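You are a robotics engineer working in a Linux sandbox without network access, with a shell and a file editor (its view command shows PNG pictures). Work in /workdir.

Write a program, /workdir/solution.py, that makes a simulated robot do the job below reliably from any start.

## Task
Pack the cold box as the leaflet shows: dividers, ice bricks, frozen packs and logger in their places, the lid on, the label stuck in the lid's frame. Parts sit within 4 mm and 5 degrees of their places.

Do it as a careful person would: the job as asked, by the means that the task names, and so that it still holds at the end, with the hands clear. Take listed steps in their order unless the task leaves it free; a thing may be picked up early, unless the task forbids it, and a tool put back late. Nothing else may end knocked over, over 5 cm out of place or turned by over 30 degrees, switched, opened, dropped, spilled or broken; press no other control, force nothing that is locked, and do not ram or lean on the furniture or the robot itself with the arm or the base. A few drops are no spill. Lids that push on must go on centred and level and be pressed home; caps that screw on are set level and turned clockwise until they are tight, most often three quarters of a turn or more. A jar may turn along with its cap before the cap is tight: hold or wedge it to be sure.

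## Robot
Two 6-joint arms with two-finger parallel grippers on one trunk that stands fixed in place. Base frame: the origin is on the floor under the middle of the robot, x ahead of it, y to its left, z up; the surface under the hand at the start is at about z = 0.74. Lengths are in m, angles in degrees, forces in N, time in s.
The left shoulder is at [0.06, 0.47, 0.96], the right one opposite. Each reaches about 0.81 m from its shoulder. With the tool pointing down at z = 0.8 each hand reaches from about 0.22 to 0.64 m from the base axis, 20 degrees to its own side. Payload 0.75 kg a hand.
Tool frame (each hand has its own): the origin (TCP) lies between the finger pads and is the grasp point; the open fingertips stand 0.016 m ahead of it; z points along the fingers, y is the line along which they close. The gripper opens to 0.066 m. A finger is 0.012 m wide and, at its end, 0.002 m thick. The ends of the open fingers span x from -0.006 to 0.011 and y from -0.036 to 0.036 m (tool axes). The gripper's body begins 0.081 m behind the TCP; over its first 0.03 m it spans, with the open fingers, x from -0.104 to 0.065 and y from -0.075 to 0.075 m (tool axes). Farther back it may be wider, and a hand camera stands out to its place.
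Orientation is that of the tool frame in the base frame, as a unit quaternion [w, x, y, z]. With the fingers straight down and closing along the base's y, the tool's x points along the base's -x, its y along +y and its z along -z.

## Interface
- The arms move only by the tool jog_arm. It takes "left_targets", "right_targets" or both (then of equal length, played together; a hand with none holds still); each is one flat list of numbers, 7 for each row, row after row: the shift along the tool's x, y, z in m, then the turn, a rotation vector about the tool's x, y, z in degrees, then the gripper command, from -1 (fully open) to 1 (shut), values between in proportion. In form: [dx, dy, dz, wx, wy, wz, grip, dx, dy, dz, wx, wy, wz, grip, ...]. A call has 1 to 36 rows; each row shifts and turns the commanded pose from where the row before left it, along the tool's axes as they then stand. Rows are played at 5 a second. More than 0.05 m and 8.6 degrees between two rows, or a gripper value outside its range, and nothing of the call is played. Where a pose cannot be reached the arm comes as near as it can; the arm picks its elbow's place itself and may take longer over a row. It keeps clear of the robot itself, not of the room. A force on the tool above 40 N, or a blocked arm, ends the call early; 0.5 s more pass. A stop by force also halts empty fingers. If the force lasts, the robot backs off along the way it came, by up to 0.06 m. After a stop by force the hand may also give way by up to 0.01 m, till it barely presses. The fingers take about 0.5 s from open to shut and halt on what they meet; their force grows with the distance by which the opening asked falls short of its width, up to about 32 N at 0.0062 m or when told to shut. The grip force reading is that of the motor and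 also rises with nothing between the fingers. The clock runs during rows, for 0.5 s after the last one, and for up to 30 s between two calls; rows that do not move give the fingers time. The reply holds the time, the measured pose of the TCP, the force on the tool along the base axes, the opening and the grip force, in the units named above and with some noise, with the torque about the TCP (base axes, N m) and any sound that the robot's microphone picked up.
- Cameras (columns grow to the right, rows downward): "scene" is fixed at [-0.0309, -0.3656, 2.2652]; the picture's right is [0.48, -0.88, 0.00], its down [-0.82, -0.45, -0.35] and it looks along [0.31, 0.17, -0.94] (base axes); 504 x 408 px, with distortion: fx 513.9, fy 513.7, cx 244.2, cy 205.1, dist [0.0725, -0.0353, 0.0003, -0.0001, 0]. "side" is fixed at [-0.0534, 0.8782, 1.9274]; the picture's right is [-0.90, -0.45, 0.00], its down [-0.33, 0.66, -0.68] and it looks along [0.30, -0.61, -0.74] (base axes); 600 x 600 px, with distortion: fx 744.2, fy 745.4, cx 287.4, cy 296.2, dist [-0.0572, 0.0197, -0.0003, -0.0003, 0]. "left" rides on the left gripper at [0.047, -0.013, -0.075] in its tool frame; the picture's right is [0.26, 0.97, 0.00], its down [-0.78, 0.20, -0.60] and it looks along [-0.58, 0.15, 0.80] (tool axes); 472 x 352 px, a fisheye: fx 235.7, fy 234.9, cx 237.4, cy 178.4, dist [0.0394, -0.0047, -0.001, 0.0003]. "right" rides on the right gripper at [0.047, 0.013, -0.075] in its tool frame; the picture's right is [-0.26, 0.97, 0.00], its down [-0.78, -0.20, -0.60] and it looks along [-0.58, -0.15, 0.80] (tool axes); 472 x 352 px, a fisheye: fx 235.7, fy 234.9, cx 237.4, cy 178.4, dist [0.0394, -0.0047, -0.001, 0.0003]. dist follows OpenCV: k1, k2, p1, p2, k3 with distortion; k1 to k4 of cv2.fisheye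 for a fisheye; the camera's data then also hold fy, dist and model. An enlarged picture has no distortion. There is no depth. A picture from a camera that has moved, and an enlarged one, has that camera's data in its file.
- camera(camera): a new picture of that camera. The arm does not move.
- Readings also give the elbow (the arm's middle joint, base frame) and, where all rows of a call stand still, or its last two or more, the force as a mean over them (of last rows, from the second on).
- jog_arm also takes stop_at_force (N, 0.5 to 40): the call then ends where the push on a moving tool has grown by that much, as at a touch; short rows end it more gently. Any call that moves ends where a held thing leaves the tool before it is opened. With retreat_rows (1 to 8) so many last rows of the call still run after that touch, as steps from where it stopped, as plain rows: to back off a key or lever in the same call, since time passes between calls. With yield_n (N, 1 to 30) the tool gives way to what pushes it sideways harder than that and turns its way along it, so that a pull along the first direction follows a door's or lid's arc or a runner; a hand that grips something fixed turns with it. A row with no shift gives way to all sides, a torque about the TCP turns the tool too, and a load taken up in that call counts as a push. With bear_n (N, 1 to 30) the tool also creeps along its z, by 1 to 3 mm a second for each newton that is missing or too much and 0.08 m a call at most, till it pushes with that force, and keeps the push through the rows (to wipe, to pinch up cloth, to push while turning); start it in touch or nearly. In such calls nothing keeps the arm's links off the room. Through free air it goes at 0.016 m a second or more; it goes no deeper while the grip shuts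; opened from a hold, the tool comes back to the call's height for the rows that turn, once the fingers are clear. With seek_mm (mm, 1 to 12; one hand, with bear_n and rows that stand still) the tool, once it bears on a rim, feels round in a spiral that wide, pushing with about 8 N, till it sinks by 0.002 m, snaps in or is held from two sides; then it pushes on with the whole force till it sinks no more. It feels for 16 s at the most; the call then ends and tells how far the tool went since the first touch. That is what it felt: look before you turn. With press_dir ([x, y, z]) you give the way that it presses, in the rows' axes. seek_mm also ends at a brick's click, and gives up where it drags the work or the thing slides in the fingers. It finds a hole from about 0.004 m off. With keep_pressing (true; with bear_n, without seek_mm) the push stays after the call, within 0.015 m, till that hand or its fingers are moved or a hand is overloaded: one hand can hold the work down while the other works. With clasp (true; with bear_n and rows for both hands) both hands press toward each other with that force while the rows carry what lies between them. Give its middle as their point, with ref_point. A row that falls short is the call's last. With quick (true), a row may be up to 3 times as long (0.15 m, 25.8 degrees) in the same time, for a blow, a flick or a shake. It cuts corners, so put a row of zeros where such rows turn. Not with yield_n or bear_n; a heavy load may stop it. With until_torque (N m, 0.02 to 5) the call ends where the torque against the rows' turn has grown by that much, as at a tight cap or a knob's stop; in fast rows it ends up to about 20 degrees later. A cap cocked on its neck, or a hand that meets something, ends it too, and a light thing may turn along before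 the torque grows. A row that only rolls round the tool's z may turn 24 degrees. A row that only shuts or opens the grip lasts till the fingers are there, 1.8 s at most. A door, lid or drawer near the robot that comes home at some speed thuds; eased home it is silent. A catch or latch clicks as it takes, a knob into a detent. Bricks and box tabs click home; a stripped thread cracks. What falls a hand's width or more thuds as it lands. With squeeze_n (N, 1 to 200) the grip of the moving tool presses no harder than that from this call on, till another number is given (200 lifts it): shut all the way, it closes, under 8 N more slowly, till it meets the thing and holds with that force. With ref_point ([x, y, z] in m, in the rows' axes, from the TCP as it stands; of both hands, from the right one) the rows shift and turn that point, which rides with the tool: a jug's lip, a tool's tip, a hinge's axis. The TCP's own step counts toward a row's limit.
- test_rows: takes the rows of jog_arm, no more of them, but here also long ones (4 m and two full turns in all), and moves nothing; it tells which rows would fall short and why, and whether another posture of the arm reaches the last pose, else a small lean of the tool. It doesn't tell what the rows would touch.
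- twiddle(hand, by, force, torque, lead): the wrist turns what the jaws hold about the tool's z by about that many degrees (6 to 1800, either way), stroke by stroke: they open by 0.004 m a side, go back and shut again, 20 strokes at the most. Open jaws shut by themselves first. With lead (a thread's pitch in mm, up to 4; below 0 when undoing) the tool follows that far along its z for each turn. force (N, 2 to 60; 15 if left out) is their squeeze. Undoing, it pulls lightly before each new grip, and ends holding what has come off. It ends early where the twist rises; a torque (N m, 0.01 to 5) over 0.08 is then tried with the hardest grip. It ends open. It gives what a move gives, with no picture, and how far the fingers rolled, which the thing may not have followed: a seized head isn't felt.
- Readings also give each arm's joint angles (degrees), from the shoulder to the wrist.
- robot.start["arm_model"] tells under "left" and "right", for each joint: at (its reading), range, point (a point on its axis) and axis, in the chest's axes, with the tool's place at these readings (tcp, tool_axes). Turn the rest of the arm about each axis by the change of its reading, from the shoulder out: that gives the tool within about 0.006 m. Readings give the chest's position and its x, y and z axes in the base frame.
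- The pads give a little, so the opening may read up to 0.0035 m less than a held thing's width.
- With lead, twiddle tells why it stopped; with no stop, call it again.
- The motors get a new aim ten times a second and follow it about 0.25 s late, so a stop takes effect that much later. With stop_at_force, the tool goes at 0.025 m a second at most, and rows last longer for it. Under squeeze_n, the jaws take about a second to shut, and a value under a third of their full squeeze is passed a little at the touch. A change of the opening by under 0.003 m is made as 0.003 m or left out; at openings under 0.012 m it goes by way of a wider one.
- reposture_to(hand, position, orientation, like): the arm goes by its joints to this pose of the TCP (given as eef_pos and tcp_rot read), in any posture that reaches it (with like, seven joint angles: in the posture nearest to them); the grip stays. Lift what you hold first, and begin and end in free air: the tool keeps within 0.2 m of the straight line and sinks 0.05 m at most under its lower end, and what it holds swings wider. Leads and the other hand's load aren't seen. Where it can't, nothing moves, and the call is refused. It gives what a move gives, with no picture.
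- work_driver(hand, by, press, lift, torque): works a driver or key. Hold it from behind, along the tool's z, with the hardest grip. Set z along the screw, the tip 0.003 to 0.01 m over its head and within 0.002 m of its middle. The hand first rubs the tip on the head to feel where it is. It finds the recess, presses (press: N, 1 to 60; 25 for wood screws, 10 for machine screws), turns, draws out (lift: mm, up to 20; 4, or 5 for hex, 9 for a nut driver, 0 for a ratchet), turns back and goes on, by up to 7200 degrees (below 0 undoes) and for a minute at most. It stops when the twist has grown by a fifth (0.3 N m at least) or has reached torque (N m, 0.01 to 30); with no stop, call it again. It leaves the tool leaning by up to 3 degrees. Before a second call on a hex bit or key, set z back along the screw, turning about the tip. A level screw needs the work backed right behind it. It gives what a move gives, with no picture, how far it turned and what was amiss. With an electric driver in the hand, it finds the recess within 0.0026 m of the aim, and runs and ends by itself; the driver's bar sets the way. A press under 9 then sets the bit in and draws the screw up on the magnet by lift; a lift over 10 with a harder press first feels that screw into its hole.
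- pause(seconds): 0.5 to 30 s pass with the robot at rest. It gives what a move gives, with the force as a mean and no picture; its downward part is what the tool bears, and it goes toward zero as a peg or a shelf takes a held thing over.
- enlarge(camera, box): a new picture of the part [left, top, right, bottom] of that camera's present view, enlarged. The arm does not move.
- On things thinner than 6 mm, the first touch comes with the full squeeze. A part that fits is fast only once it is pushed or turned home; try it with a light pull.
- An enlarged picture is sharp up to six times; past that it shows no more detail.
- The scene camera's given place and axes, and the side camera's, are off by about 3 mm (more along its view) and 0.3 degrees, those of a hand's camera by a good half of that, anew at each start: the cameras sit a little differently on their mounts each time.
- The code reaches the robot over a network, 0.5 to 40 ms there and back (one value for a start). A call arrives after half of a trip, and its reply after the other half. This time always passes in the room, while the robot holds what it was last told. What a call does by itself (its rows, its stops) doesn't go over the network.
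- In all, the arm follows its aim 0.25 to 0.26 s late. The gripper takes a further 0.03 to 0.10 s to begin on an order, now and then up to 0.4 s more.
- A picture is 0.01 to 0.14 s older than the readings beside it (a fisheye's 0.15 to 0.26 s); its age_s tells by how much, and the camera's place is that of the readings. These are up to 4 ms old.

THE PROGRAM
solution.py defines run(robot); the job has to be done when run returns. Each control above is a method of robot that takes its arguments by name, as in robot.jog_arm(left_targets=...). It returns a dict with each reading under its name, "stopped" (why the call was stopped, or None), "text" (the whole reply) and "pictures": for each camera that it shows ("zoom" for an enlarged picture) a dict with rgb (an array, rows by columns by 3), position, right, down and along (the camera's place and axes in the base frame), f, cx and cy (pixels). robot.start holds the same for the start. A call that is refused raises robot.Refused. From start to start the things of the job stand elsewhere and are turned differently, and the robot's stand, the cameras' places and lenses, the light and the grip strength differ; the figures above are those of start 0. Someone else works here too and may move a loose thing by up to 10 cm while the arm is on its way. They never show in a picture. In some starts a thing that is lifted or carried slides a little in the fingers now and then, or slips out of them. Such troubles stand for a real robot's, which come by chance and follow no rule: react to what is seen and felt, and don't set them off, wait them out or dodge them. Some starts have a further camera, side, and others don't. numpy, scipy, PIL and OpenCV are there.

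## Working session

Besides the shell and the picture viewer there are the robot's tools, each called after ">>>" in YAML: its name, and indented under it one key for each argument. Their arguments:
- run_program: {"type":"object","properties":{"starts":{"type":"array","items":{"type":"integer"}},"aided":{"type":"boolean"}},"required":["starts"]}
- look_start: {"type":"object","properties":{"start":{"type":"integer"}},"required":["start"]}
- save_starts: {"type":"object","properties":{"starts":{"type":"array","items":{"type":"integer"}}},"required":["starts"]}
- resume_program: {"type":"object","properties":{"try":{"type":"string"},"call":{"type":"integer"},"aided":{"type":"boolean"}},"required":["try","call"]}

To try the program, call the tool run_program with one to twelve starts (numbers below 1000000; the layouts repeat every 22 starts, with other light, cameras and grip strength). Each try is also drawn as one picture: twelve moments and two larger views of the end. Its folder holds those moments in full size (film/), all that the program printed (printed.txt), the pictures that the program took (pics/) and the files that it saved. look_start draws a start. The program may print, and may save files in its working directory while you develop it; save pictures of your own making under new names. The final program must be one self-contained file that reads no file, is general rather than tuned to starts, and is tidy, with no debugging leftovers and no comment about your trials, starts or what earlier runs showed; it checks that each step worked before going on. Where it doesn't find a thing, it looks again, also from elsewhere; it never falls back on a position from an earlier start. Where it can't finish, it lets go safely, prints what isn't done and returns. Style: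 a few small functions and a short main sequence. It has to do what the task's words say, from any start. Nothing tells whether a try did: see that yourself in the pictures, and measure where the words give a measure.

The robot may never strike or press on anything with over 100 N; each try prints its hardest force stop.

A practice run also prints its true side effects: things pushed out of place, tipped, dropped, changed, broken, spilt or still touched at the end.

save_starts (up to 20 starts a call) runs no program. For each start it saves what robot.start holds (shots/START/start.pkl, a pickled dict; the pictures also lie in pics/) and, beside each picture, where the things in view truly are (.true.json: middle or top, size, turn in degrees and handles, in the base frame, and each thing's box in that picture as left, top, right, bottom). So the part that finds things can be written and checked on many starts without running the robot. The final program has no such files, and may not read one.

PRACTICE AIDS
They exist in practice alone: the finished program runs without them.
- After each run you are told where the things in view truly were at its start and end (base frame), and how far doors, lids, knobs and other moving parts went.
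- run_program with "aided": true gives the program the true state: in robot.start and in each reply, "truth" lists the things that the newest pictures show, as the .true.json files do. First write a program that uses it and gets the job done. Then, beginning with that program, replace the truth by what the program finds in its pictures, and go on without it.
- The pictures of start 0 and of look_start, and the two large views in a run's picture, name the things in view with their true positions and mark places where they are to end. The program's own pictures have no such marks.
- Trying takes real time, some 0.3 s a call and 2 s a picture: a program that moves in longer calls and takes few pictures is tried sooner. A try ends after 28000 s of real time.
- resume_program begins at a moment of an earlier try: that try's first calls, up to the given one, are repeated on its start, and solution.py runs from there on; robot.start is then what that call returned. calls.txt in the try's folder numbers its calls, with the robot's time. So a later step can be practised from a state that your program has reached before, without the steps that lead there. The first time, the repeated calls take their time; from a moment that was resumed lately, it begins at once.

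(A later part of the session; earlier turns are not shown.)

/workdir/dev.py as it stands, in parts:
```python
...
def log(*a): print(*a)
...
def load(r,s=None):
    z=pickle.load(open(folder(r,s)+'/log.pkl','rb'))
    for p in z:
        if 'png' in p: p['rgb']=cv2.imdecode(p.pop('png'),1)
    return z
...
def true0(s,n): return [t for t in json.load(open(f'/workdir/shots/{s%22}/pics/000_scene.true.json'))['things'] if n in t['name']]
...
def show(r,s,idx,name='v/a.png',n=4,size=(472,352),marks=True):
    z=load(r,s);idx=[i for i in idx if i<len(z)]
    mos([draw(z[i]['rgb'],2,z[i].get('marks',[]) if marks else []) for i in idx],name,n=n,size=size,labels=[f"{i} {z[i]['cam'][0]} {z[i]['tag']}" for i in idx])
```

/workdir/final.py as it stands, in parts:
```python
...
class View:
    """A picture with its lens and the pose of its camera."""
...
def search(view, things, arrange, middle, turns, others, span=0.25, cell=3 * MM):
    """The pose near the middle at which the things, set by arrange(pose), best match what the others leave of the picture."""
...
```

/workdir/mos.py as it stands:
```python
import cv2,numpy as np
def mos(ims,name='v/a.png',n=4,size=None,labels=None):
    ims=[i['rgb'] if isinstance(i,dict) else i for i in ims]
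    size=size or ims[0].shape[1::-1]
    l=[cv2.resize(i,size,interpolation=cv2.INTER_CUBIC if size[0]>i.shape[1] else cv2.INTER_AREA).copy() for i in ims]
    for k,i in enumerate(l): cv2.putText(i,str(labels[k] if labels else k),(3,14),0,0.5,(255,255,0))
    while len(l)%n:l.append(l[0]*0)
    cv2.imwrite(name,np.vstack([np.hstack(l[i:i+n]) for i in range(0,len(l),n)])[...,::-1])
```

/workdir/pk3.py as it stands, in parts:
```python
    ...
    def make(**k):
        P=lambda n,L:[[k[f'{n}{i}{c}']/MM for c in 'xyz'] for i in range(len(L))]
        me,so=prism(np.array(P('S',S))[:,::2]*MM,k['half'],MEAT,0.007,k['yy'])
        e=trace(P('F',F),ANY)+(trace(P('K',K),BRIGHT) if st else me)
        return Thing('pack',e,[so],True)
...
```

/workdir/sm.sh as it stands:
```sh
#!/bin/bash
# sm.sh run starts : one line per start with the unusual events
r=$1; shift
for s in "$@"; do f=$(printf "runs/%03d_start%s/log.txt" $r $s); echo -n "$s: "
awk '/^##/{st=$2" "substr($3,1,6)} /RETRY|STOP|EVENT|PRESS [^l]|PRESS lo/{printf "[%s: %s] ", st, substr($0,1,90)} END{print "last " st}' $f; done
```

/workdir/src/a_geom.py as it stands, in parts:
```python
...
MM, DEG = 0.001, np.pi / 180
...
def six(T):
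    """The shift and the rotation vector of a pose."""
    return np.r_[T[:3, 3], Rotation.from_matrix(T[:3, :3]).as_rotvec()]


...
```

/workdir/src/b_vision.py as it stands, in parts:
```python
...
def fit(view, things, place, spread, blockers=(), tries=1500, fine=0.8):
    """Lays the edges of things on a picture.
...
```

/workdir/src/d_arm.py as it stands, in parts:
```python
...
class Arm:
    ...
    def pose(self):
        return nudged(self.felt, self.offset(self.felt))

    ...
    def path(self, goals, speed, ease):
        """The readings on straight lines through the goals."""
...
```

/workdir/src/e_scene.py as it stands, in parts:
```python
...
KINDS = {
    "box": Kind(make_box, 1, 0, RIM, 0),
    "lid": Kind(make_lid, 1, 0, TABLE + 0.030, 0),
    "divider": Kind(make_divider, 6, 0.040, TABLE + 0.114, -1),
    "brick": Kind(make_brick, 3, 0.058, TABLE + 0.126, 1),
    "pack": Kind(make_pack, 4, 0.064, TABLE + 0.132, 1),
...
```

>>> run_program:
  starts: [71,72,73,74,75,76,77,78,79,80,81,83]
  aided: true

```text
start 71: the program ran to its end; ended at 981 s after 466 calls; force stops 0; side effects: none; picture: runs/053_start71/film.png
truly, at the start (base frame, m): card divider middle [0.346, -0.239, 0.799], turned -74.0 degrees; card divider middle [0.357, -0.277, 0.799], turned -74.0 degrees; card divider middle [0.368, -0.315, 0.799], turned -74.0 degrees; card divider middle [0.379, -0.354, 0.799], turned -74.0 degrees; card divider middle [0.391, -0.392, 0.799], turned -74.0 degrees; card divider middle [0.402, -0.431, 0.799], turned -74.0 degrees; ice brick middle [0.591, 0.364, 0.805], turned -88.0 degrees; ice brick middle [0.593, 0.307, 0.805], turned -88.0 degrees; ice brick middle [0.595, 0.249, 0.805], turned -88.0 degrees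; frozen portion pack middle [0.405, 0.428, 0.808], turned -94.0 degrees; frozen portion pack middle [0.396, 0.364, 0.808], turned -94.0 degrees; frozen portion pack middle [0.388, 0.301, 0.808], turned -94.0 degrees; frozen portion pack middle [0.379, 0.238, 0.808], turned -94.0 degrees; temperature logger middle [0.597, -0.172, 0.782], turned -88.0 degrees; cold box lid middle [0.647, 0.022, 0.765], turned -88.0 degrees; shipping label middle [0.565, -0.451, 0.815], turned -101.0 degrees
truly, at the end (base frame, m): card divider middle [0.411, 0.094, 0.818], turned -90.0 degrees; card divider middle [0.412, 0.056, 0.818], turned -90.0 degrees; card divider middle [0.411, -0.089, 0.818], turned -90.0 degrees; card divider middle [0.412, -0.05, 0.818], turned -90.0 degrees; card divider middle [0.411, -0.013, 0.818], turned -90.0 degrees; card divider middle [0.411, 0.017, 0.818], turned -90.0 degrees; ice brick middle [0.413, 0.11, 0.824], turned -90.0 degrees; ice brick middle [0.414, 0.003, 0.824], turned -90.0 degrees; ice brick middle [0.412, -0.104, 0.824], turned -90.0 degrees; frozen portion pack middle [0.413, 0.077, 0.827], turned -87.0 degrees; frozen portion pack middle [0.411, 0.039, 0.827], turned -88.0 degrees; frozen portion pack middle [0.412, -0.031, 0.827], turned -85.0 degrees; frozen portion pack middle [0.411, -0.067, 0.827], turned -87.0 degrees; temperature logger middle [0.412, -0.136, 0.845], turned -90.0 degrees; cold box lid middle [0.413, -0.016, 0.92], turned -90.0 degrees; shipping label middle [0.415, -0.016, 0.925], turned -91.0 degrees
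The box is packed.

start 72: the program ran to its end; ended at 1038 s after 475 calls; force stops 0; side effects: none; picture: runs/053_start72/film.png
truly, at the start (base frame, m): card divider middle [0.406, -0.24, 0.799], turned -87.0 degrees; card divider middle [0.408, -0.28, 0.799], turned -87.0 degrees; card divider middle [0.41, -0.32, 0.799], turned -87.0 degrees; card divider middle [0.412, -0.36, 0.799], turned -87.0 degrees; card divider middle [0.413, -0.4, 0.799], turned -87.0 degrees; card divider middle [0.415, -0.44, 0.799], turned -87.0 degrees; ice brick middle [0.638, 0.32, 0.805], turned -74.0 degrees; ice brick middle [0.653, 0.264, 0.805], turned -74.0 degrees; ice brick middle [0.669, 0.208, 0.805], turned -74.0 degrees; frozen portion pack middle [0.355, 0.414, 0.808], turned -72.0 degrees; frozen portion pack middle [0.372, 0.352, 0.808], turned -72.0 degrees; frozen portion pack middle [0.388, 0.29, 0.808], turned -72.0 degrees; frozen portion pack middle [0.405, 0.228, 0.808], turned -72.0 degrees; temperature logger middle [0.58, -0.217, 0.782], turned -63.0 degrees; cold box lid middle [0.64, -0.02, 0.765], turned -90.0 degrees; shipping label middle [0.615, -0.375, 0.815], turned -77.0 degrees
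truly, at the end (base frame, m): card divider middle [0.411, 0.094, 0.818], turned -90.0 degrees; card divider middle [0.412, 0.055, 0.818], turned -90.0 degrees; card divider middle [0.411, 0.018, 0.818], turned -90.0 degrees; card divider middle [0.41, -0.013, 0.818], turned -90.0 degrees; card divider middle [0.413, -0.088, 0.818], turned -90.0 degrees; card divider middle [0.411, -0.05, 0.818], turned -90.0 degrees; ice brick middle [0.413, 0.005, 0.824], turned -90.0 degrees; ice brick middle [0.414, -0.104, 0.824], turned -90.0 degrees; ice brick middle [0.415, 0.11, 0.824], turned -90.0 degrees; frozen portion pack middle [0.413, 0.076, 0.827], turned -89.0 degrees; frozen portion pack middle [0.412, 0.038, 0.827], turned -89.0 degrees; frozen portion pack middle [0.411, -0.031, 0.827], turned -94.0 degrees; frozen portion pack middle [0.412, -0.069, 0.827], turned -94.0 degrees; temperature logger middle [0.412, -0.136, 0.845], turned -90.0 degrees; cold box lid middle [0.411, -0.017, 0.92], turned -90.0 degrees; shipping label middle [0.412, -0.018, 0.925], turned -91.0 degrees
Trouble: the fingers do not get round the lid
The box is packed.

start 73: the program ran to its end; ended at 136 s after 89 calls; force stops 0; side effects: none; picture: runs/053_start73/film.png
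truly, at the start (base frame, m): card divider middle [0.377, -0.264, 0.799], turned -96.0 degrees; card divider middle [0.373, -0.304, 0.799], turned -96.0 degrees; card divider middle [0.369, -0.344, 0.799], turned -96.0 degrees; card divider middle [0.365, -0.383, 0.799], turned -96.0 degrees; card divider middle [0.361, -0.423, 0.799], turned -96.0 degrees; card divider middle [0.357, -0.463, 0.799], turned -96.0 degrees; ice brick middle [0.605, 0.321, 0.805], turned -62.0 degrees; ice brick middle [0.632, 0.269, 0.805], turned -62.0 degrees; ice brick middle [0.658, 0.218, 0.805], turned -62.0 degrees; frozen portion pack middle [0.37, 0.407, 0.808], turned -74.0 degrees; frozen portion pack middle [0.384, 0.344, 0.808], turned -74.0 degrees; frozen portion pack middle [0.397, 0.282, 0.808], turned -74.0 degrees; frozen portion pack middle [0.411, 0.219, 0.808], turned -74.0 degrees; temperature logger middle [0.644, -0.225, 0.782], turned -99.0 degrees; cold box lid middle [0.649, -0.015, 0.765], turned -90.0 degrees; shipping label middle [0.586, -0.361, 0.815], turned -98.0 degrees
truly, at the end (base frame, m): card divider middle [0.376, -0.264, 0.799], turned -96.0 degrees; card divider middle [0.373, -0.304, 0.799], turned -96.0 degrees; card divider middle [0.369, -0.344, 0.799], turned -96.0 degrees; card divider middle [0.365, -0.383, 0.799], turned -96.0 degrees; card divider middle [0.41, 0.093, 0.818], turned -90.0 degrees; card divider middle [0.357, -0.463, 0.799], turned -96.0 degrees; ice brick middle [0.605, 0.321, 0.805], turned -62.0 degrees; ice brick middle [0.632, 0.269, 0.805], turned -62.0 degrees; ice brick middle [0.658, 0.218, 0.805], turned -62.0 degrees; frozen portion pack middle [0.37, 0.407, 0.808], turned -74.0 degrees; frozen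 portion pack middle [0.384, 0.344, 0.808], turned -74.0 degrees; frozen portion pack middle [0.397, 0.282, 0.808], turned -74.0 degrees; frozen portion pack middle [0.411, 0.219, 0.808], turned -74.0 degrees; temperature logger middle [0.644, -0.225, 0.782], turned -99.0 degrees; cold box lid middle [0.649, -0.015, 0.765], turned -90.0 degrees; shipping label middle [0.586, -0.361, 0.815], turned -98.0 degrees
Trouble: the left arm was stopped
Trouble: the left arm was stopped
Trouble: the left arm was stopped
Trouble: the left arm was stopped
Not done: divider, divider, divider, divider, divider, brick, brick, brick, pack, pack, pack, pack, logger, lid, label

start 74: the program ran to its end; ended at 951 s after 452 calls; force stops 0; side effects: none; picture: runs/053_start74/film.png
truly, at the start (base frame, m): card divider middle [0.429, -0.271, 0.799], turned -102.0 degrees; card divider middle [0.42, -0.311, 0.799], turned -102.0 degrees; card divider middle [0.412, -0.35, 0.799], turned -102.0 degrees; card divider middle [0.404, -0.389, 0.799], turned -102.0 degrees; card divider middle [0.396, -0.428, 0.799], turned -102.0 degrees; card divider middle [0.388, -0.467, 0.799], turned -102.0 degrees; ice brick middle [0.642, 0.322, 0.805], turned -118.0 degrees; ice brick middle [0.614, 0.271, 0.805], turned -118.0 degrees; ice brick middle [0.587, 0.22, 0.805], turned -118.0 degrees; frozen portion pack middle [0.376, 0.444, 0.808], turned -77.0 degrees; frozen portion pack middle [0.387, 0.381, 0.808], turned -77.0 degrees; frozen portion pack middle [0.397, 0.317, 0.808], turned -77.0 degrees; frozen portion pack middle [0.408, 0.254, 0.808], turned -77.0 degrees; temperature logger middle [0.56, -0.255, 0.782], turned -74.0 degrees; cold box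 lid middle [0.646, -0.022, 0.765], turned -92.0 degrees; shipping label middle [0.586, -0.419, 0.815], turned -96.0 degrees
truly, at the end (base frame, m): card divider middle [0.411, 0.056, 0.818], turned -90.0 degrees; card divider middle [0.412, 0.093, 0.818], turned -90.0 degrees; card divider middle [0.413, 0.016, 0.818], turned -90.0 degrees; card divider middle [0.411, -0.088, 0.818], turned -90.0 degrees; card divider middle [0.411, -0.05, 0.818], turned -90.0 degrees; card divider middle [0.411, -0.013, 0.818], turned -90.0 degrees; ice brick middle [0.413, -0.103, 0.824], turned -90.0 degrees; ice brick middle [0.415, 0.108, 0.824], turned -90.0 degrees; ice brick middle [0.414, 0.002, 0.824], turned -90.0 degrees; frozen portion pack middle [0.412, 0.076, 0.827], turned -89.0 degrees; frozen portion pack middle [0.411, 0.037, 0.827], turned -93.0 degrees; frozen portion pack middle [0.412, -0.031, 0.827], turned -93.0 degrees; frozen portion pack middle [0.414, -0.069, 0.827], turned -93.0 degrees; temperature logger middle [0.412, -0.135, 0.845], turned -90.0 degrees; cold box lid middle [0.412, -0.017, 0.92], turned -90.0 degrees; shipping label middle [0.415, -0.016, 0.925], turned -90.0 degrees
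Trouble: the pack slipped out
The box is packed.

start 75: the program ran to its end; ended at 955 s after 455 calls; force stops 0; side effects: none; picture: runs/053_start75/film.png
truly, at the start (base frame, m): card divider middle [0.364, -0.23, 0.799], turned -94.0 degrees; card divider middle [0.361, -0.27, 0.799], turned -94.0 degrees; card divider middle [0.358, -0.31, 0.799], turned -94.0 degrees; card divider middle [0.356, -0.35, 0.799], turned -94.0 degrees; card divider middle [0.353, -0.39, 0.799], turned -94.0 degrees; card divider middle [0.35, -0.43, 0.799], turned -94.0 degrees; ice brick middle [0.608, 0.327, 0.805], turned -105.0 degrees; ice brick middle [0.593, 0.271, 0.805], turned -105.0 degrees; ice brick middle [0.579, 0.215, 0.805], turned -105.0 degrees; frozen portion pack middle [0.354, 0.426, 0.808], turned -80.0 degrees; frozen portion pack middle [0.362, 0.362, 0.808], turned -80.0 degrees; frozen portion pack middle [0.369, 0.299, 0.808], turned -80.0 degrees; frozen portion pack middle [0.376, 0.235, 0.808], turned -80.0 degrees; temperature logger middle [0.544, -0.302, 0.782], turned -92.0 degrees; cold box lid middle [0.651, -0.015, 0.765], turned -90.0 degrees; shipping label middle [0.554, -0.413, 0.815], turned -125.0 degrees
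truly, at the end (base frame, m): card divider middle [0.412, 0.094, 0.818], turned -90.0 degrees; card divider middle [0.412, 0.055, 0.818], turned -90.0 degrees; card divider middle [0.412, 0.018, 0.818], turned -90.0 degrees; card divider middle [0.41, -0.013, 0.818], turned -90.0 degrees; card divider middle [0.412, -0.05, 0.818], turned -90.0 degrees; card divider middle [0.41, -0.088, 0.818], turned -90.0 degrees; ice brick middle [0.414, -0.103, 0.824], turned -90.0 degrees; ice brick middle [0.413, 0.003, 0.824], turned -90.0 degrees; ice brick middle [0.415, 0.108, 0.824], turned -90.0 degrees; frozen portion pack middle [0.41, 0.077, 0.827], turned -89.0 degrees; frozen portion pack middle [0.41, 0.039, 0.827], turned -89.0 degrees; frozen portion pack middle [0.411, -0.03, 0.827], turned -90.0 degrees; frozen portion pack middle [0.413, -0.067, 0.827], turned -88.0 degrees; temperature logger middle [0.412, -0.136, 0.845], turned -90.0 degrees; cold box lid middle [0.413, -0.016, 0.92], turned -90.0 degrees; shipping label middle [0.413, -0.017, 0.925], turned -90.0 degrees
The box is packed.

start 76: the program ran to its end; ended at 909 s after 433 calls; force stops 0; side effects: none; picture: runs/053_start76/film.png
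truly, at the start (base frame, m): card divider middle [0.401, -0.28, 0.799], turned -106.0 degrees; card divider middle [0.39, -0.319, 0.799], turned -106.0 degrees; card divider middle [0.379, -0.357, 0.799], turned -106.0 degrees; card divider middle [0.368, -0.396, 0.799], turned -106.0 degrees; card divider middle [0.357, -0.434, 0.799], turned -106.0 degrees; card divider middle [0.346, -0.473, 0.799], turned -106.0 degrees; ice brick middle [0.674, 0.313, 0.805], turned -119.0 degrees; ice brick middle [0.646, 0.262, 0.805], turned -119.0 degrees; ice brick middle [0.618, 0.212, 0.805], turned -119.0 degrees; frozen portion pack middle [0.343, 0.433, 0.808], turned -86.0 degrees; frozen portion pack middle [0.343, 0.369, 0.808], turned -86.0 degrees; frozen portion pack middle [0.343, 0.305, 0.808], turned -86.0 degrees; frozen portion pack middle [0.343, 0.241, 0.808], turned -86.0 degrees; temperature logger middle [0.619, -0.219, 0.782], turned -88.0 degrees; cold box lid middle [0.651, -0.015, 0.765], turned -90.0 degrees; shipping label middle [0.594, -0.379, 0.815], turned -121.0 degrees
truly, at the end (base frame, m): card divider middle [0.412, 0.094, 0.818], turned -90.0 degrees; card divider middle [0.411, 0.055, 0.818], turned -90.0 degrees; card divider middle [0.411, 0.018, 0.818], turned -90.0 degrees; card divider middle [0.412, -0.013, 0.818], turned -90.0 degrees; card divider middle [0.412, -0.05, 0.818], turned -90.0 degrees; card divider middle [0.411, -0.088, 0.818], turned -90.0 degrees; ice brick middle [0.415, -0.102, 0.824], turned -90.0 degrees; ice brick middle [0.411, 0.11, 0.824], turned -90.0 degrees; ice brick middle [0.412, 0.005, 0.824], turned -90.0 degrees; frozen portion pack middle [0.409, 0.077, 0.827], turned -86.0 degrees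; frozen portion pack middle [0.41, 0.038, 0.827], turned -87.0 degrees; frozen portion pack middle [0.411, -0.031, 0.827], turned -80.0 degrees; frozen portion pack middle [0.414, -0.069, 0.827], turned -80.0 degrees; temperature logger middle [0.413, -0.135, 0.845], turned -90.0 degrees; cold box lid middle [0.412, -0.016, 0.92], turned -90.0 degrees; shipping label middle [0.415, -0.016, 0.925], turned -90.0 degrees
The box is packed.

start 77: the program ran to its end; ended at 918 s after 435 calls; force stops 0; side effects: none; picture: runs/053_start77/film.png
truly, at the start (base frame, m): card divider middle [0.433, -0.269, 0.799], turned -104.0 degrees; card divider middle [0.423, -0.307, 0.799], turned -104.0 degrees; card divider middle [0.414, -0.346, 0.799], turned -104.0 degrees; card divider middle [0.404, -0.385, 0.799], turned -104.0 degrees; card divider middle [0.394, -0.424, 0.799], turned -104.0 degrees; card divider middle [0.384, -0.463, 0.799], turned -104.0 degrees; ice brick middle [0.6, 0.351, 0.805], turned -85.0 degrees; ice brick middle [0.606, 0.293, 0.805], turned -85.0 degrees; ice brick middle [0.611, 0.235, 0.805], turned -85.0 degrees; frozen portion pack middle [0.394, 0.444, 0.808], turned -98.0 degrees; frozen portion pack middle [0.381, 0.381, 0.808], turned -98.0 degrees; frozen portion pack middle [0.368, 0.319, 0.808], turned -98.0 degrees; frozen portion pack middle [0.354, 0.256, 0.808], turned -98.0 degrees; temperature logger middle [0.572, -0.238, 0.782], turned -81.0 degrees; cold box lid middle [0.658, 0.025, 0.765], turned -90.0 degrees; shipping label middle [0.584, -0.407, 0.815], turned -76.0 degrees
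truly, at the end (base frame, m): card divider middle [0.41, 0.017, 0.818], turned -90.0 degrees; card divider middle [0.411, 0.095, 0.818], turned -90.0 degrees; card divider middle [0.411, 0.056, 0.818], turned -90.0 degrees; card divider middle [0.41, -0.087, 0.818], turned -90.0 degrees; card divider middle [0.412, -0.05, 0.818], turned -90.0 degrees; card divider middle [0.41, -0.012, 0.818], turned -90.0 degrees; ice brick middle [0.414, 0.001, 0.824], turned -90.0 degrees; ice brick middle [0.411, 0.111, 0.824], turned -90.0 degrees; ice brick middle [0.414, -0.103, 0.824], turned -90.0 degrees; frozen portion pack middle [0.411, 0.077, 0.827], turned -87.0 degrees; frozen portion pack middle [0.41, 0.04, 0.827], turned -87.0 degrees; frozen portion pack middle [0.411, -0.03, 0.827], turned -88.0 degrees; frozen portion pack middle [0.409, -0.068, 0.827], turned -88.0 degrees; temperature logger middle [0.411, -0.135, 0.845], turned -90.0 degrees; cold box lid middle [0.412, -0.016, 0.92], turned -90.0 degrees; shipping label middle [0.414, -0.017, 0.925], turned -89.0 degrees
The box is packed.

start 78: the program ran to its end; ended at 987 s after 468 calls; force stops 0; side effects: none; picture: runs/053_start78/film.png
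truly, at the start (base frame, m): card divider middle [0.374, -0.281, 0.799], turned -88.0 degrees; card divider middle [0.376, -0.321, 0.799], turned -88.0 degrees; card divider middle [0.378, -0.361, 0.799], turned -88.0 degrees; card divider middle [0.379, -0.401, 0.799], turned -88.0 degrees; card divider middle [0.381, -0.441, 0.799], turned -88.0 degrees; card divider middle [0.383, -0.481, 0.799], turned -88.0 degrees; ice brick middle [0.629, 0.315, 0.805], turned -104.0 degrees; ice brick middle [0.616, 0.258, 0.805], turned -104.0 degrees; ice brick middle [0.602, 0.202, 0.805], turned -104.0 degrees; frozen portion pack middle [0.379, 0.404, 0.808], turned -96.0 degrees; frozen portion pack middle [0.368, 0.34, 0.808], turned -96.0 degrees; frozen portion pack middle [0.358, 0.277, 0.808], turned -96.0 degrees; frozen portion pack middle [0.347, 0.214, 0.808], turned -96.0 degrees; temperature logger middle [0.516, -0.309, 0.782], turned -85.0 degrees; cold box lid middle [0.651, -0.015, 0.765], turned -90.0 degrees; shipping label middle [0.56, -0.428, 0.815], turned -89.0 degrees
truly, at the end (base frame, m): card divider middle [0.411, 0.094, 0.818], turned -90.0 degrees; card divider middle [0.411, 0.057, 0.818], turned -90.0 degrees; card divider middle [0.411, 0.018, 0.818], turned -90.0 degrees; card divider middle [0.413, -0.049, 0.818], turned -90.0 degrees; card divider middle [0.411, -0.087, 0.818], turned -90.0 degrees; card divider middle [0.412, -0.012, 0.818], turned -90.0 degrees; ice brick middle [0.411, 0.111, 0.824], turned -90.0 degrees; ice brick middle [0.414, 0.004, 0.824], turned -90.0 degrees; ice brick middle [0.413, -0.102, 0.824], turned -90.0 degrees; frozen portion pack middle [0.412, 0.076, 0.827], turned -83.0 degrees; frozen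 portion pack middle [0.412, 0.039, 0.827], turned -83.0 degrees; frozen portion pack middle [0.411, -0.029, 0.827], turned -87.0 degrees; frozen portion pack middle [0.411, -0.069, 0.827], turned -83.0 degrees; temperature logger middle [0.412, -0.135, 0.845], turned -90.0 degrees; cold box lid middle [0.413, -0.016, 0.92], turned -90.0 degrees; shipping label middle [0.414, -0.016, 0.925], turned -90.0 degrees
Trouble: the logger slipped out
The box is packed.

start 79: the program ran to its end; ended at 982 s after 472 calls; force stops 0; side effects: none; picture: runs/053_start79/film.png
truly, at the start (base frame, m): card divider middle [0.44, -0.244, 0.799], turned -105.0 degrees; card divider middle [0.43, -0.283, 0.799], turned -105.0 degrees; card divider middle [0.419, -0.322, 0.799], turned -105.0 degrees; card divider middle [0.409, -0.36, 0.799], turned -105.0 degrees; card divider middle [0.399, -0.399, 0.799], turned -105.0 degrees; card divider middle [0.388, -0.438, 0.799], turned -105.0 degrees; ice brick middle [0.602, 0.365, 0.805], turned -104.0 degrees; ice brick middle [0.588, 0.309, 0.805], turned -104.0 degrees; ice brick middle [0.574, 0.253, 0.805], turned -104.0 degrees; frozen portion pack middle [0.377, 0.401, 0.808], turned -87.0 degrees; frozen portion pack middle [0.377, 0.337, 0.808], turned -87.0 degrees; frozen portion pack middle [0.377, 0.273, 0.808], turned -87.0 degrees; frozen portion pack middle [0.376, 0.209, 0.808], turned -87.0 degrees; temperature logger middle [0.571, -0.231, 0.782], turned -78.0 degrees; cold box lid middle [0.656, 0.02, 0.765], turned -91.0 degrees; shipping label middle [0.611, -0.358, 0.815], turned -81.0 degrees
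truly, at the end (base frame, m): card divider middle [0.41, 0.017, 0.818], turned -90.0 degrees; card divider middle [0.41, 0.056, 0.818], turned -90.0 degrees; card divider middle [0.41, 0.094, 0.818], turned -90.0 degrees; card divider middle [0.411, -0.051, 0.818], turned -90.0 degrees; card divider middle [0.411, -0.088, 0.818], turned -90.0 degrees; card divider middle [0.41, -0.012, 0.818], turned -90.0 degrees; ice brick middle [0.409, 0.11, 0.824], turned -90.0 degrees; ice brick middle [0.412, 0.003, 0.824], turned -90.0 degrees; ice brick middle [0.413, -0.105, 0.824], turned -90.0 degrees; frozen portion pack middle [0.41, 0.077, 0.827], turned -86.0 degrees; frozen portion pack middle [0.41, 0.039, 0.827], turned -86.0 degrees; frozen portion pack middle [0.413, -0.029, 0.827], turned -86.0 degrees; frozen portion pack middle [0.413, -0.069, 0.827], turned -87.0 degrees; temperature logger middle [0.412, -0.136, 0.845], turned -91.0 degrees; cold box lid middle [0.412, -0.017, 0.92], turned -90.0 degrees; shipping label middle [0.414, -0.017, 0.925], turned -89.0 degrees
Trouble: the lid slipped out
The box is packed.

start 80: the program ran to its end; ended at 1021 s after 487 calls; force stops 0; side effects: none; picture: runs/053_start80/film.png
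truly, at the start (base frame, m): card divider middle [0.362, -0.24, 0.799], turned -87.0 degrees; card divider middle [0.364, -0.28, 0.799], turned -87.0 degrees; card divider middle [0.366, -0.32, 0.799], turned -87.0 degrees; card divider middle [0.368, -0.36, 0.799], turned -87.0 degrees; card divider middle [0.37, -0.4, 0.799], turned -87.0 degrees; card divider middle [0.373, -0.44, 0.799], turned -87.0 degrees; ice brick middle [0.69, 0.315, 0.805], turned -129.0 degrees; ice brick middle [0.654, 0.269, 0.805], turned -129.0 degrees; ice brick middle [0.618, 0.224, 0.805], turned -129.0 degrees; frozen portion pack middle [0.408, 0.407, 0.808], turned -82.0 degrees; frozen portion pack middle [0.413, 0.343, 0.808], turned -82.0 degrees; frozen portion pack middle [0.418, 0.28, 0.808], turned -82.0 degrees; frozen portion pack middle [0.423, 0.216, 0.808], turned -82.0 degrees; temperature logger middle [0.538, -0.287, 0.782], turned -108.0 degrees; cold box lid middle [0.651, -0.015, 0.765], turned -90.0 degrees; shipping label middle [0.561, -0.426, 0.815], turned -71.0 degrees
truly, at the end (base frame, m): card divider middle [0.411, 0.094, 0.818], turned -90.0 degrees; card divider middle [0.411, 0.056, 0.818], turned -90.0 degrees; card divider middle [0.409, 0.018, 0.818], turned -90.0 degrees; card divider middle [0.409, -0.013, 0.818], turned -90.0 degrees; card divider middle [0.411, -0.088, 0.818], turned -90.0 degrees; card divider middle [0.41, -0.05, 0.818], turned -90.0 degrees; ice brick middle [0.413, -0.106, 0.824], turned -90.0 degrees; ice brick middle [0.409, 0.004, 0.824], turned -90.0 degrees; ice brick middle [0.411, 0.11, 0.824], turned -90.0 degrees; frozen portion pack middle [0.411, 0.077, 0.827], turned -86.0 degrees; frozen portion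 pack middle [0.408, 0.039, 0.827], turned -86.0 degrees; frozen portion pack middle [0.408, -0.03, 0.827], turned -86.0 degrees; frozen portion pack middle [0.41, -0.071, 0.827], turned -80.0 degrees; temperature logger middle [0.409, -0.135, 0.845], turned -90.0 degrees; cold box lid middle [0.41, -0.017, 0.92], turned -90.0 degrees; shipping label middle [0.411, -0.017, 0.925], turned -90.0 degrees
The box is packed.

start 81: the program ran to its end; ended at 1145 s after 586 calls; force stops 0; side effects: none; picture: runs/053_start81/film.png
truly, at the start (base frame, m): card divider middle [0.353, -0.268, 0.799], turned -93.0 degrees; card divider middle [0.351, -0.308, 0.799], turned -93.0 degrees; card divider middle [0.349, -0.348, 0.799], turned -93.0 degrees; card divider middle [0.346, -0.388, 0.799], turned -93.0 degrees; card divider middle [0.344, -0.428, 0.799], turned -93.0 degrees; card divider middle [0.342, -0.468, 0.799], turned -93.0 degrees; ice brick middle [0.668, 0.323, 0.805], turned -107.0 degrees; ice brick middle [0.651, 0.267, 0.805], turned -107.0 degrees; ice brick middle [0.634, 0.212, 0.805], turned -107.0 degrees; frozen portion pack middle [0.395, 0.426, 0.808], turned -75.0 degrees; frozen portion pack middle [0.408, 0.363, 0.808], turned -75.0 degrees; frozen portion pack middle [0.421, 0.301, 0.808], turned -75.0 degrees; frozen portion pack middle [0.434, 0.238, 0.808], turned -75.0 degrees; temperature logger middle [0.514, -0.223, 0.782], turned -62.0 degrees; cold box lid middle [0.651, -0.015, 0.765], turned -90.0 degrees; shipping label middle [0.578, -0.376, 0.815], turned -96.0 degrees
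truly, at the end (base frame, m): card divider middle [0.411, 0.096, 0.818], turned -90.0 degrees; card divider middle [0.409, 0.058, 0.818], turned -90.0 degrees; card divider middle [0.41, 0.018, 0.818], turned -90.0 degrees; card divider middle [0.409, -0.012, 0.818], turned -90.0 degrees; card divider middle [0.409, -0.048, 0.818], turned -90.0 degrees; card divider middle [0.41, -0.088, 0.818], turned -90.0 degrees; ice brick middle [0.411, 0.111, 0.824], turned -90.0 degrees; ice brick middle [0.413, 0.003, 0.824], turned -90.0 degrees; ice brick middle [0.412, -0.102, 0.824], turned -90.0 degrees; frozen portion pack middle [0.41, 0.079, 0.827], turned -88.0 degrees; frozen portion pack middle [0.407, 0.041, 0.827], turned -89.0 degrees; frozen portion pack middle [0.413, -0.03, 0.827], turned -88.0 degrees; frozen portion pack middle [0.413, -0.067, 0.827], turned -92.0 degrees; temperature logger middle [0.514, -0.223, 0.782], turned -62.0 degrees; cold box lid middle [0.651, -0.015, 0.765], turned -90.0 degrees; shipping label middle [0.578, -0.376, 0.815], turned -96.0 degrees
Trouble: no logger is to be seen
Trouble: no logger is to be seen
Trouble: no logger is to be seen
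Trouble: no logger is to be seen
Trouble: no logger is to be seen
Not done: logger, lid, label

start 83: the program ran to its end; ended at 1001 s after 480 calls; force stops 0; side effects: none; picture: runs/053_start83/film.png
truly, at the start (base frame, m): card divider middle [0.385, -0.267, 0.799], turned -77.0 degrees; card divider middle [0.394, -0.306, 0.799], turned -77.0 degrees; card divider middle [0.403, -0.345, 0.799], turned -77.0 degrees; card divider middle [0.411, -0.384, 0.799], turned -77.0 degrees; card divider middle [0.42, -0.423, 0.799], turned -77.0 degrees; card divider middle [0.429, -0.462, 0.799], turned -77.0 degrees; ice brick middle [0.593, 0.315, 0.805], turned -97.0 degrees; ice brick middle [0.586, 0.257, 0.805], turned -97.0 degrees; ice brick middle [0.579, 0.2, 0.805], turned -97.0 degrees; frozen portion pack middle [0.386, 0.414, 0.808], turned -94.0 degrees; frozen portion pack middle [0.378, 0.351, 0.808], turned -94.0 degrees; frozen portion pack middle [0.37, 0.287, 0.808], turned -94.0 degrees; frozen portion pack middle [0.362, 0.224, 0.808], turned -94.0 degrees; temperature logger middle [0.592, -0.231, 0.782], turned -71.0 degrees; cold box lid middle [0.651, -0.015, 0.765], turned -90.0 degrees; shipping label middle [0.612, -0.392, 0.815], turned -87.0 degrees
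truly, at the end (base frame, m): card divider middle [0.411, 0.094, 0.818], turned -90.0 degrees; card divider middle [0.41, 0.056, 0.818], turned -90.0 degrees; card divider middle [0.41, -0.012, 0.818], turned -90.0 degrees; card divider middle [0.413, -0.05, 0.818], turned -90.0 degrees; card divider middle [0.412, -0.088, 0.818], turned -90.0 degrees; card divider middle [0.411, 0.017, 0.818], turned -90.0 degrees; ice brick middle [0.414, 0.003, 0.824], turned -90.0 degrees; ice brick middle [0.41, -0.103, 0.824], turned -90.0 degrees; ice brick middle [0.415, 0.109, 0.824], turned -90.0 degrees; frozen portion pack middle [0.412, 0.076, 0.827], turned -88.0 degrees; frozen portion pack middle [0.412, 0.037, 0.827], turned -89.0 degrees; frozen portion pack middle [0.413, -0.031, 0.827], turned -90.0 degrees; frozen portion pack middle [0.413, -0.069, 0.827], turned -89.0 degrees; temperature logger middle [0.41, -0.136, 0.845], turned -90.0 degrees; cold box lid middle [0.413, -0.016, 0.92], turned -90.0 degrees; shipping label middle [0.413, -0.016, 0.925], turned -90.0 degrees
The box is packed.
```

```bash
cd /workdir; ./sm.sh 53 71 72 73 74 75 76 77 78 79 80 81 83 | cut -c1-900; echo; grep -n -m3 -B14 "EVENT" runs/053_start73/log.txt | cut -c1-260 | head -40; grep "survey logger" runs/053_start81/log.txt
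```

```text
71: [pack -0.056: EVENT wider look] [pack -0.056: RETRY] [pack -0.056: EVENT straighten 22.2] [label : RETRY label] last label 
72: [brick -0.088: RETRY] [lid 0: EVENT the fingers do not get round the lid] [lid fetch: EVENT drag] [lid fetch: EVENT drag] last label 
73: [divider 0.071: EVENT stopped in row 22 (left hand): the arm was blocked (hand on the other arm); the comm] [divider 0.071: STOP left stopped in row 22 (left hand): the arm was blocked (hand on the other arm); the ] [divider 0.071: EVENT the left arm was stopped] [divider 0.071: EVENT left hand out of reach, approached as far as the arm can: row 3 (row 3: the arm woul] [divider 0.071: STOP left None [-76.437 -45.077 -29.919   0.805   3.935   4.774] [81.8, -19.7, 0.0, 121.5,] [divider 0.071: EVENT left hand out of reach, approached as far as the arm can: row 5 (row 5: the arm woul] [divider 0.071: STOP left None [-77.04  -43.285 -29.814   0.791   3.927   5.498] [81.6, -19.7, 0.0, 121.5,] [divider 0.071: EVENT left hand out of reach, approached as far as the arm can: row 8 (row 8: the arm woul] [divider 0.071: STOP left None [-74.441 -42.687 -31.413   0.797   3.672   5.495] [82.0, -19.
74: [pack 0.088: EVENT stopped in row 7 (left hand): the held thing left the tool; the commanded pose is no] [pack 0.088: STOP left stopped in row 7 (left hand): the held thing left the tool; the commanded pose i] [pack 0.088: EVENT the pack slipped out] last label 
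75: last label 
76: [pack -0.056: EVENT wider look] last label 
77: last label 
78: [logger -0.119: EVENT stopped in row 5 (right hand): the held thing left the tool; the commanded pose is n] [logger -0.119: STOP right stopped in row 5 (right hand): the held thing left the tool; the commanded pose] [logger -0.119: EVENT the logger slipped out] [lid fetch: EVENT drag] last label 
79: [brick 0.018: EVENT wider look] [lid 0: EVENT stopped in row 7 (left hand): the held thing left the tool; the commanded pose is no] [lid 0: STOP left stopped in row 7 (left hand): the held thing left the tool; the commanded pose i] [lid 0: EVENT the lid slipped out] [lid 0: EVENT wider look] [lid 0: RETRY] last label 
80: [brick 0.018: RETRY] [brick 0.018: RETRY] [brick 0.018: RETRY] [lid fetch: EVENT drag] [lid 0: RETRY] last label 
81: [divider 0.109: RETRY] [divider 0.109: RETRY] [divider 0.071: RETRY] [brick 0.018: RETRY] [brick 0.018: RETRY] [brick 0.018: RETRY] [brick 0.018: RETRY] [pack -0.056: EVENT wider look] [pack -0.056: EVENT straighten -7.5] [pack -0.056: EVENT wider look] [pack -0.056: RETRY] [pack -0.056: EVENT straighten -7.1] [pack -0.056: EVENT wider look] [pack -0.056: RETRY] [pack -0.056: EVENT straighten -12.4] [pack -0.018: EVENT wider look] [pack -0.018: EVENT straighten -11.5] [pack -0.018: EVENT wider look] [pack 0.051: EVENT wider look] [pack 0.051: EVENT wider look] [pack 0.051: EVENT wider look] [pack 0.088: EVENT wider look] [pack 0.088: EVENT wider look] [pack 0.088: RETRY] [logger -0.119: EVENT not seen logger] [logger -0.119: EVENT not seen logger] [logger -0.119: EVENT not seen logger] [logger -0.119: EVENT no logger is to be seen] [logger -0.119: EVENT not seen logger] [logger -0.11
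83: [brick -0.088: RETRY] [brick -0.088: RETRY] [brick -0.088: RETRY] [label : RETRY label] last label 

86-   lower -0.097 lean 0.0 foot [ -0.7   0.9 -95.9  -0.1  -0.5   0.3]
87- grip r 0.0098 0.1
88- mv r 106.4 [0.358 0.091 0.969] miss [ 0.7 -0.1 -0.8 -0.3  0.  -0.1] F [-1.  -8.3 -5. ] 0.0098
89-  in hand [-11.456  -0.027   0.112  -0.021   0.831  -0.094]
90-  see l 0.0 [0. 0. 0. 0. 0. 0.] box [407.1 -16.9  -0. ] bo0.69/541 li0.75/280 br0.57/20 lo0.67/38 la1.00/79
91-  pic 19
92-  see r 0.65 [-0.1 -0.5  0.5 -0.1  0.1 -0. ] box [407.1 -17.2  -0. ] bo0.85/538 br0.71/59 br0.98/123 br0.92/76 di0.65/60
93-  pic 20
94-  loc l [ 1.2 -0.4  0.5 -0.1 -0.1  0.1] sd [0.8 0.6 0.5 0.1 0.1 0.1] off [-1.7 -2.4 -1.2  2.  -2.4  0. ]
95-  loc r [ 0.6 -0.6 -0.5 -0.2  0.  -0. ] sd [0.4 0.5 0.2 0.1 0.1 0.1] off [-2.9  0.5  3.2 -1.7 -1.6  0.7]
96-  TRUE [0.41, 0.093, 0.818] -90.0 0 [0.763, 0.873] est-true [1.4 1.5 0.5] rot [-0.1  0.1 -0.1]
97-  SEAT divider [0.   0.65] [-0.1 -0.5  0.5 -0.1  0.1 -0. ]
98-SAVE divider5 106.4
99-## divider 0.071
100:EVENT stopped in row 22 (left hand): the arm was blocked (hand on the other arm); the commanded pose is now the measured one
101-STOP left stopped in row 22 (left hand): the arm was blocked (hand on the other arm); the commanded pose is now the measured one [-95.78  -53.672 -18.183   1.217   4.677   7.01 ] [77.1, -21.4, 0.0, 125.5, -45.2, 68.3, 87.5]
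102:EVENT the left arm was stopped
103-  pic 21
104-  pic 22
105-  T {'name': 'cold box lid', 'centre': [0.649, -0.015, 0.765], 'size': [0.318, 0.2, 0.05], 'yaw': -90.0, 'tilt': 0, 'foot_top_z': [0.74, 0.79]}
106-  T {'name': 'shipping label', 'centre': [0.586, -0.361, 0.815], 'size': [0.076, 0.114, 0.0], 'yaw': -98.0, 'tilt': 0, 'foot_top_z': [0.814, 0.816]}
107- grip l 0.0661 0.1
108- mv l 114.3 [0.244 0.222 1.069] miss [-0.8  0.9 -1.1  0.1 -0.1  0.2] F [ 1.  -1.4 -4.6] 0.0661
109- grip r 0.0168 0.1
110- mv r 116.8 [0.268 0.12  0.975] miss [-44.9  12.3  -6.3  -1.8   0.9   4.3] F [ -2.2 -22.   -2.3] 0.0168
111:EVENT left hand out of reach, approached as far as the arm can: row 3 (row 3: the arm would meet the other arm; short by 0.019 m and 1.0 degrees)
survey logger [ 512.  -224.   825.     0.     0.    27.5] [0.971] [34.]
survey logger [ 512.1 -223.9  825.     0.     0.    27.7] [0.971] [33.]
survey logger [ 521.8 -236.3  825.     0.     0.    65.1] [0.5] [33.]
survey logger [ 505.  -251.   825.     0.     0.    59.7] [0.] [0.]
survey logger [ 512.  -223.9  825.     0.     0.    27.7] [0.971] [33.]
survey logger [ 521.8 -236.4  825.     0.     0.    65.1] [0.515] [34.]
survey logger [ 501.7 -245.3  825.     0.     0.    67.4] [0.379] [25.]
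survey logger [ 512.1 -223.9  825.     0.     0.    27.7] [0.971] [33.]
survey logger [ 521.8 -236.9  825.     0.     0.    65.1] [0.5] [33.]
survey logger [ 502.2 -244.3  825.     0.     0.    66.9] [0.364] [24.]
survey logger [ 512.  -223.9  825.     0.     0.    27.7] [0.971] [33.]
survey logger [ 521.8 -237.1  825.     0.     0.    65. ] [0.53] [35.]
survey logger [ 501.4 -245.   825.     0.     0.    68. ] [0.379] [25.]
survey logger [ 512.1 -223.9  825.     0.     0.    27.7] [0.971] [33.]
survey logger [ 521.8 -237.1  825.     0.     0.    65.1] [0.53] [35.]
survey logger [ 501.6 -245.   825.     0.     0.    67.9] [0.364] [24.]
```

```bash
cd /workdir && grep -E "survey|plan|##|EVENT not" runs/053_start73/log.txt | cut -c1-200 | head -20; sed -n '107,135p' runs/053_start73/log.txt | grep -E "mv|grip" | cut -c1-150; python -c "
from dev import *
z=load(53,73); print([(i,p['tag']) for i,p in enumerate(z)][:12])
show(53,73,[2,21,22],n=3)"
```

```text
survey box [408.7 -13.6 905.    0.    0.    0. ] [0.733] [664.]
survey lid [644.4 -13.5 770.    0.    0.   -0.3] [0.904] [413.]
survey divider [ 373.4 -461.4  854.     0.     0.    -5.6] [0.574 0.624 0.862 0.72  0.55  0.431] [120. 136. 188. 157. 120.  94.]
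survey brick [653.5 214.9 866.    0.    0.   28. ] [0.613 0.635 0.571] [68. 80. 60.]
survey pack [408.4 213.5 872.    0.    0.   12.3] [0.496 0.532 0.561 0.483] [116. 141. 142. 117.]
survey logger [ 640.7 -222.6  825.     0.     0.    -8.2] [0.985] [65.]
survey label [ 583.4 -358.1  815.     0.     0.    -8.3] [1.] [115.]
## divider 0.109
survey divider [ 372.5 -461.3  854.     0.     0.    -5.5] [0.527 0.633 0.849 0.725 0.546 0.413] [108. 138. 185. 158. 119.  90.]
survey divider [ 376.3 -421.1  854.     0.     0.    -5.6] [0.601] [131.]
  plan 0.179 right 0 [50.    -0.05  -0.094  0.096  0.177  1.   ]
## divider 0.071
 grip l 0.0661 0.1
 mv l 114.3 [0.244 0.222 1.069] miss [-0.8  0.9 -1.1  0.1 -0.1  0.2] F [ 1.  -1.4 -4.6] 0.0661
 grip r 0.0168 0.1
 mv r 116.8 [0.268 0.12  0.975] miss [-44.9  12.3  -6.3  -1.8   0.9   4.3] F [ -2.2 -22.   -2.3] 0.0168
 grip l 0.0658 0.1
 mv l 123.9 [0.223 0.208 1.082] miss [-1.6 -2.3 -1.  -0.4  0.4 -0.1] F [-0.8 -0.7 -4.1] 0.0661
 grip r 0.0238 0.1
 mv r 126.3 [0.268 0.121 0.992] miss [-0.3 -0.3 -4.3 -0.5  0.2 -0.2] F [ -2.2 -15.   -2.3] 0.0238
[(0, 'box'), (1, 'lid'), (2, 'divider'), (3, 'brick'), (4, 'pack'), (5, 'logger'), (6, 'label'), (7, ''), (8, ''), (9, ''), (10, ''), (11, 'divider')]
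```

View /workdir/v/a.png

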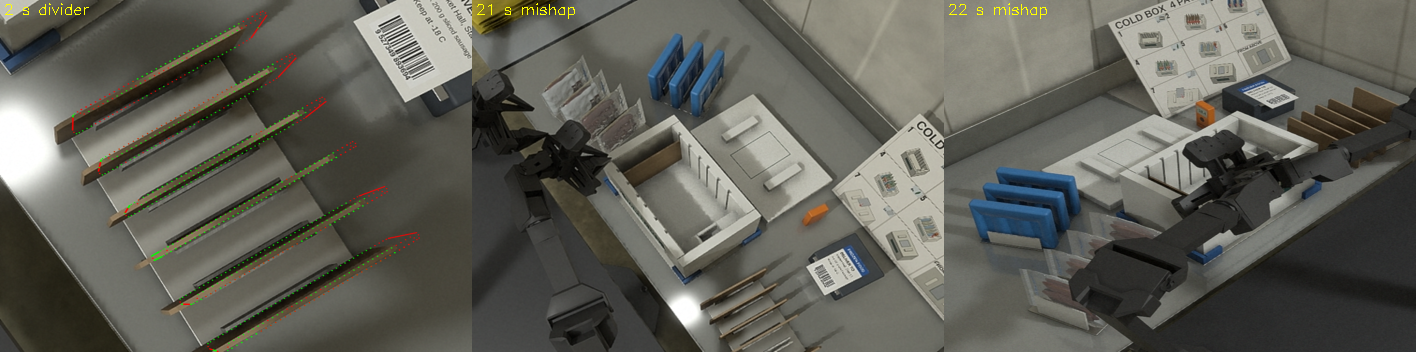

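```bash
cd /workdir && nproc && cat > t16.py <<'E'
from dev import *
from multiprocessing import Pool
cv2.setNumThreads(1)
def one(f):
    try: z=pickle.load(open(f+'/log.pkl','rb'))[:7]
    except Exception: return []
    if [p.get('tag') for p in z]!=list(KINDS): return []
    s=int(f.split('start')[1].split('_')[0]); known=[]; out=[]
    for p in z:
        p['rgb']=cv2.imdecode(p.pop('png'),1); v=View(p); kind=KINDS[p['tag']]
        row=[kind.make() for _ in range(kind.count)]; offsets=kind.spacing*(np.arange(kind.count)-(kind.count-1)/2)
        def arrange(T):
            for t,o in zip(row,offsets): t.pose=T@pose(y=o)
        old=p['things'][0][1]@pose(y=-offsets[0])
        ts=true0(s,p['tag']); ts=[t for t in ts if p['tag']!='box' or 'lid' not in t['name']]
        tr=np.r_[np.mean([t['centre'] for t in ts],0)[:2],(ts[0]['yaw']+90)*DEG] if ts else np.array([.411,-.014,0])
        size=np.hypot(*abs(row[0].edges[:,:2]).max(0)+(0,offsets[-1]))
        turns=np.arange(-60,61,3) if kind.side else np.arange(-30,31,1.5)
        res=[]
        for mode in (0,1):
            t0=time.time()
            rough=search(v,row,arrange,old[:3,3],turns*DEG,known,0.03) if mode else old
            spread=[3*MM,3*MM,np.clip(4*MM/size,2*DEG,8*DEG)]
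            u,_,sc=fit(v,row,lambda u:arrange(rough@pose(u[0],u[1],rz=u[2])),spread,known,300,1.0)
            T=rough@pose(u[0],u[1],rz=u[2])
            res.append(np.r_[(six(T)[[0,1,5]]-tr)/[MM,MM,DEG],np.min(sc,0),np.mean(sc,0)[0],time.time()-t0])
        known+=row; out.append((s,p['tag'],*res))
    return out
fs={}
for f in sorted(glob.glob('runs/0[2-5]*')):
    if os.path.exists(f+'/log.txt') and open(f+'/log.txt').readline().startswith('survey box'): fs[f.split('start')[1]]=f
with Pool(os.cpu_count()) as P: R=sum(P.map(one,list(fs.values())),[])
pickle.dump(R,open('S.pkl','wb'))
for n in KINDS:
    A=np.array([r[2:] for r in R if r[1]==n]); print(n,len(A))
    for m in (0,1): print('  mean',A[:,m].mean(0).round(2),'max',abs(A[:,m,:3]).max(0).round(1),'min',A[:,m,3:6].min(0).round(2))
for r in R:
    if abs(r[2][:3]-r[3][:3]).max()>1.5 or r[3][3]<(0.42 if r[1]=='pack' else 0.6): print(r[0],r[1],r[2][:6].round(2),r[3][:6].round(2))
E
time OMP_NUM_THREADS=1 OPENBLAS_NUM_THREADS=1 python t16.py
```

```text
2
box 0Traceback (most recent call last):
  File "/workdir/t16.py", line 36, in <module>
    for m in (0,1): print('  mean',A[:,m].mean(0).round(2),'max',abs(A[:,m,:3]).max(0).round(1),'min',A[:,m,3:6].min(0).round(2))
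                                   ~^^^^^
IndexError: too many indices for array: array is 1-dimensional, but 2 were indexed

real	0m0.425s
user	0m0.335s
sys	0m0.034s
```

```bash
cd /workdir && sed -i "s/open(f+'\/log.txt').readline().startswith('survey box')/'survey box' in open(f+'\/log.txt').read(800)/" t16.py && time OMP_NUM_THREADS=1 OPENBLAS_NUM_THREADS=1 python t16.py
```

```text
box 62
  mean [ -0.23  -1.35   0.01   0.82 761.21   0.82   0.09] max [11.5 10.8  0.5] min [  0.73 659.     0.73]
  mean [ -0.23  -1.35   0.01   0.82 761.4    0.82   0.7 ] max [11.5 10.8  0.4] min [  0.73 661.     0.73]
lid 62
  mean [  0.2   -0.01  -0.     0.98 471.85   0.98   0.04] max [13.9  9.8  0.8] min [  0.78 414.     0.78]
  mean [ -0.03  -0.01  -0.01   0.99 472.48   0.99   0.69] max [13.9  9.8  0.8] min [  0.86 414.     0.86]
divider 62
  mean [  0.42  -0.01   0.05   0.74 153.52   0.82   0.12] max [16.1 36.   0.7] min [ 0.05 10.    0.63]
  mean [  0.16   0.01   0.05   0.75 154.15   0.83   0.99] max [11.4 36.   0.7] min [ 0.05 10.    0.73]
brick 62
  mean [-0.32 -0.39  0.15  0.75 83.55  0.82  0.04] max [15.1  9.8  1.2] min [ 0.47 50.    0.62]
  mean [-0.31 -0.38  0.15  0.75 83.56  0.82  0.38] max [15.1  9.8  1.2] min [ 0.47 50.    0.6 ]
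pack 62
  mean [  0.79  -0.4   -3.78   0.5  140.73   0.57   0.11] max [16.3 59.5 11.2] min [ 0.18 40.    0.44]
  mean [  0.75  -0.61  -3.57   0.51 140.85   0.57   0.99] max [14.8 59.5  4.5] min [ 0.18 40.    0.42]
logger 62
  mean [ 0.12 -0.54 -0.04  0.96 62.61  0.96  0.01] max [12.1  9.6  1.8] min [ 0.73 34.    0.73]
  mean [ 0.12 -0.54 -0.05  0.96 62.6   0.96  0.25] max [12.1  9.6  1.7] min [ 0.74 34.    0.74]
label 62
  mean [  0.39  -0.97  -0.08   0.98 112.5    0.98   0.02] max [12.2 11.7  0.7] min [ 0.61 70.    0.61]
  mean [  0.39  -0.97  -0.08   0.98 112.5    0.98   0.43] max [12.2 11.7  0.7] min [ 0.61 70.    0.61]
10 divider [ 5.18 36.    0.34  0.05 10.    0.73] [ 5.18 36.    0.34  0.05 10.    0.73]
27 pack [-11.15   1.61  -3.53   0.35  95.     0.47] [-11.14   1.62  -3.54   0.34  94.     0.47]
28 lid [  6.44  -2.09  -0.07   0.78 414.     0.78] [ -7.54  -2.08  -0.13   1.   451.     1.  ]
41 brick [-3.93 -4.26 -0.17  0.54 59.    0.77] [-3.92 -4.27 -0.17  0.54 59.    0.76]
60 pack [ 0.05 59.53 -3.72  0.18 40.    0.51] [ 0.03 59.52 -3.73  0.18 40.    0.51]
73 divider [16.09  1.65  0.44  0.42 91.    0.63] [ -0.05   3.2    0.48   0.71 137.     0.83]
73 brick [-5.31 -3.28  0.01  0.57 60.    0.62] [-5.18 -3.01 -0.03  0.55 58.    0.6 ]
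75 brick [-2.81  3.11  1.19  0.47 50.    0.69] [-2.81  3.11  1.19  0.47 50.    0.69]
81 pack [ 16.35   8.21 -11.17   0.36 102.     0.44] [ 14.76  -4.8    2.2    0.38 108.     0.42]
real	2m40.558s
user	4m58.380s
sys	0m3.121s
```

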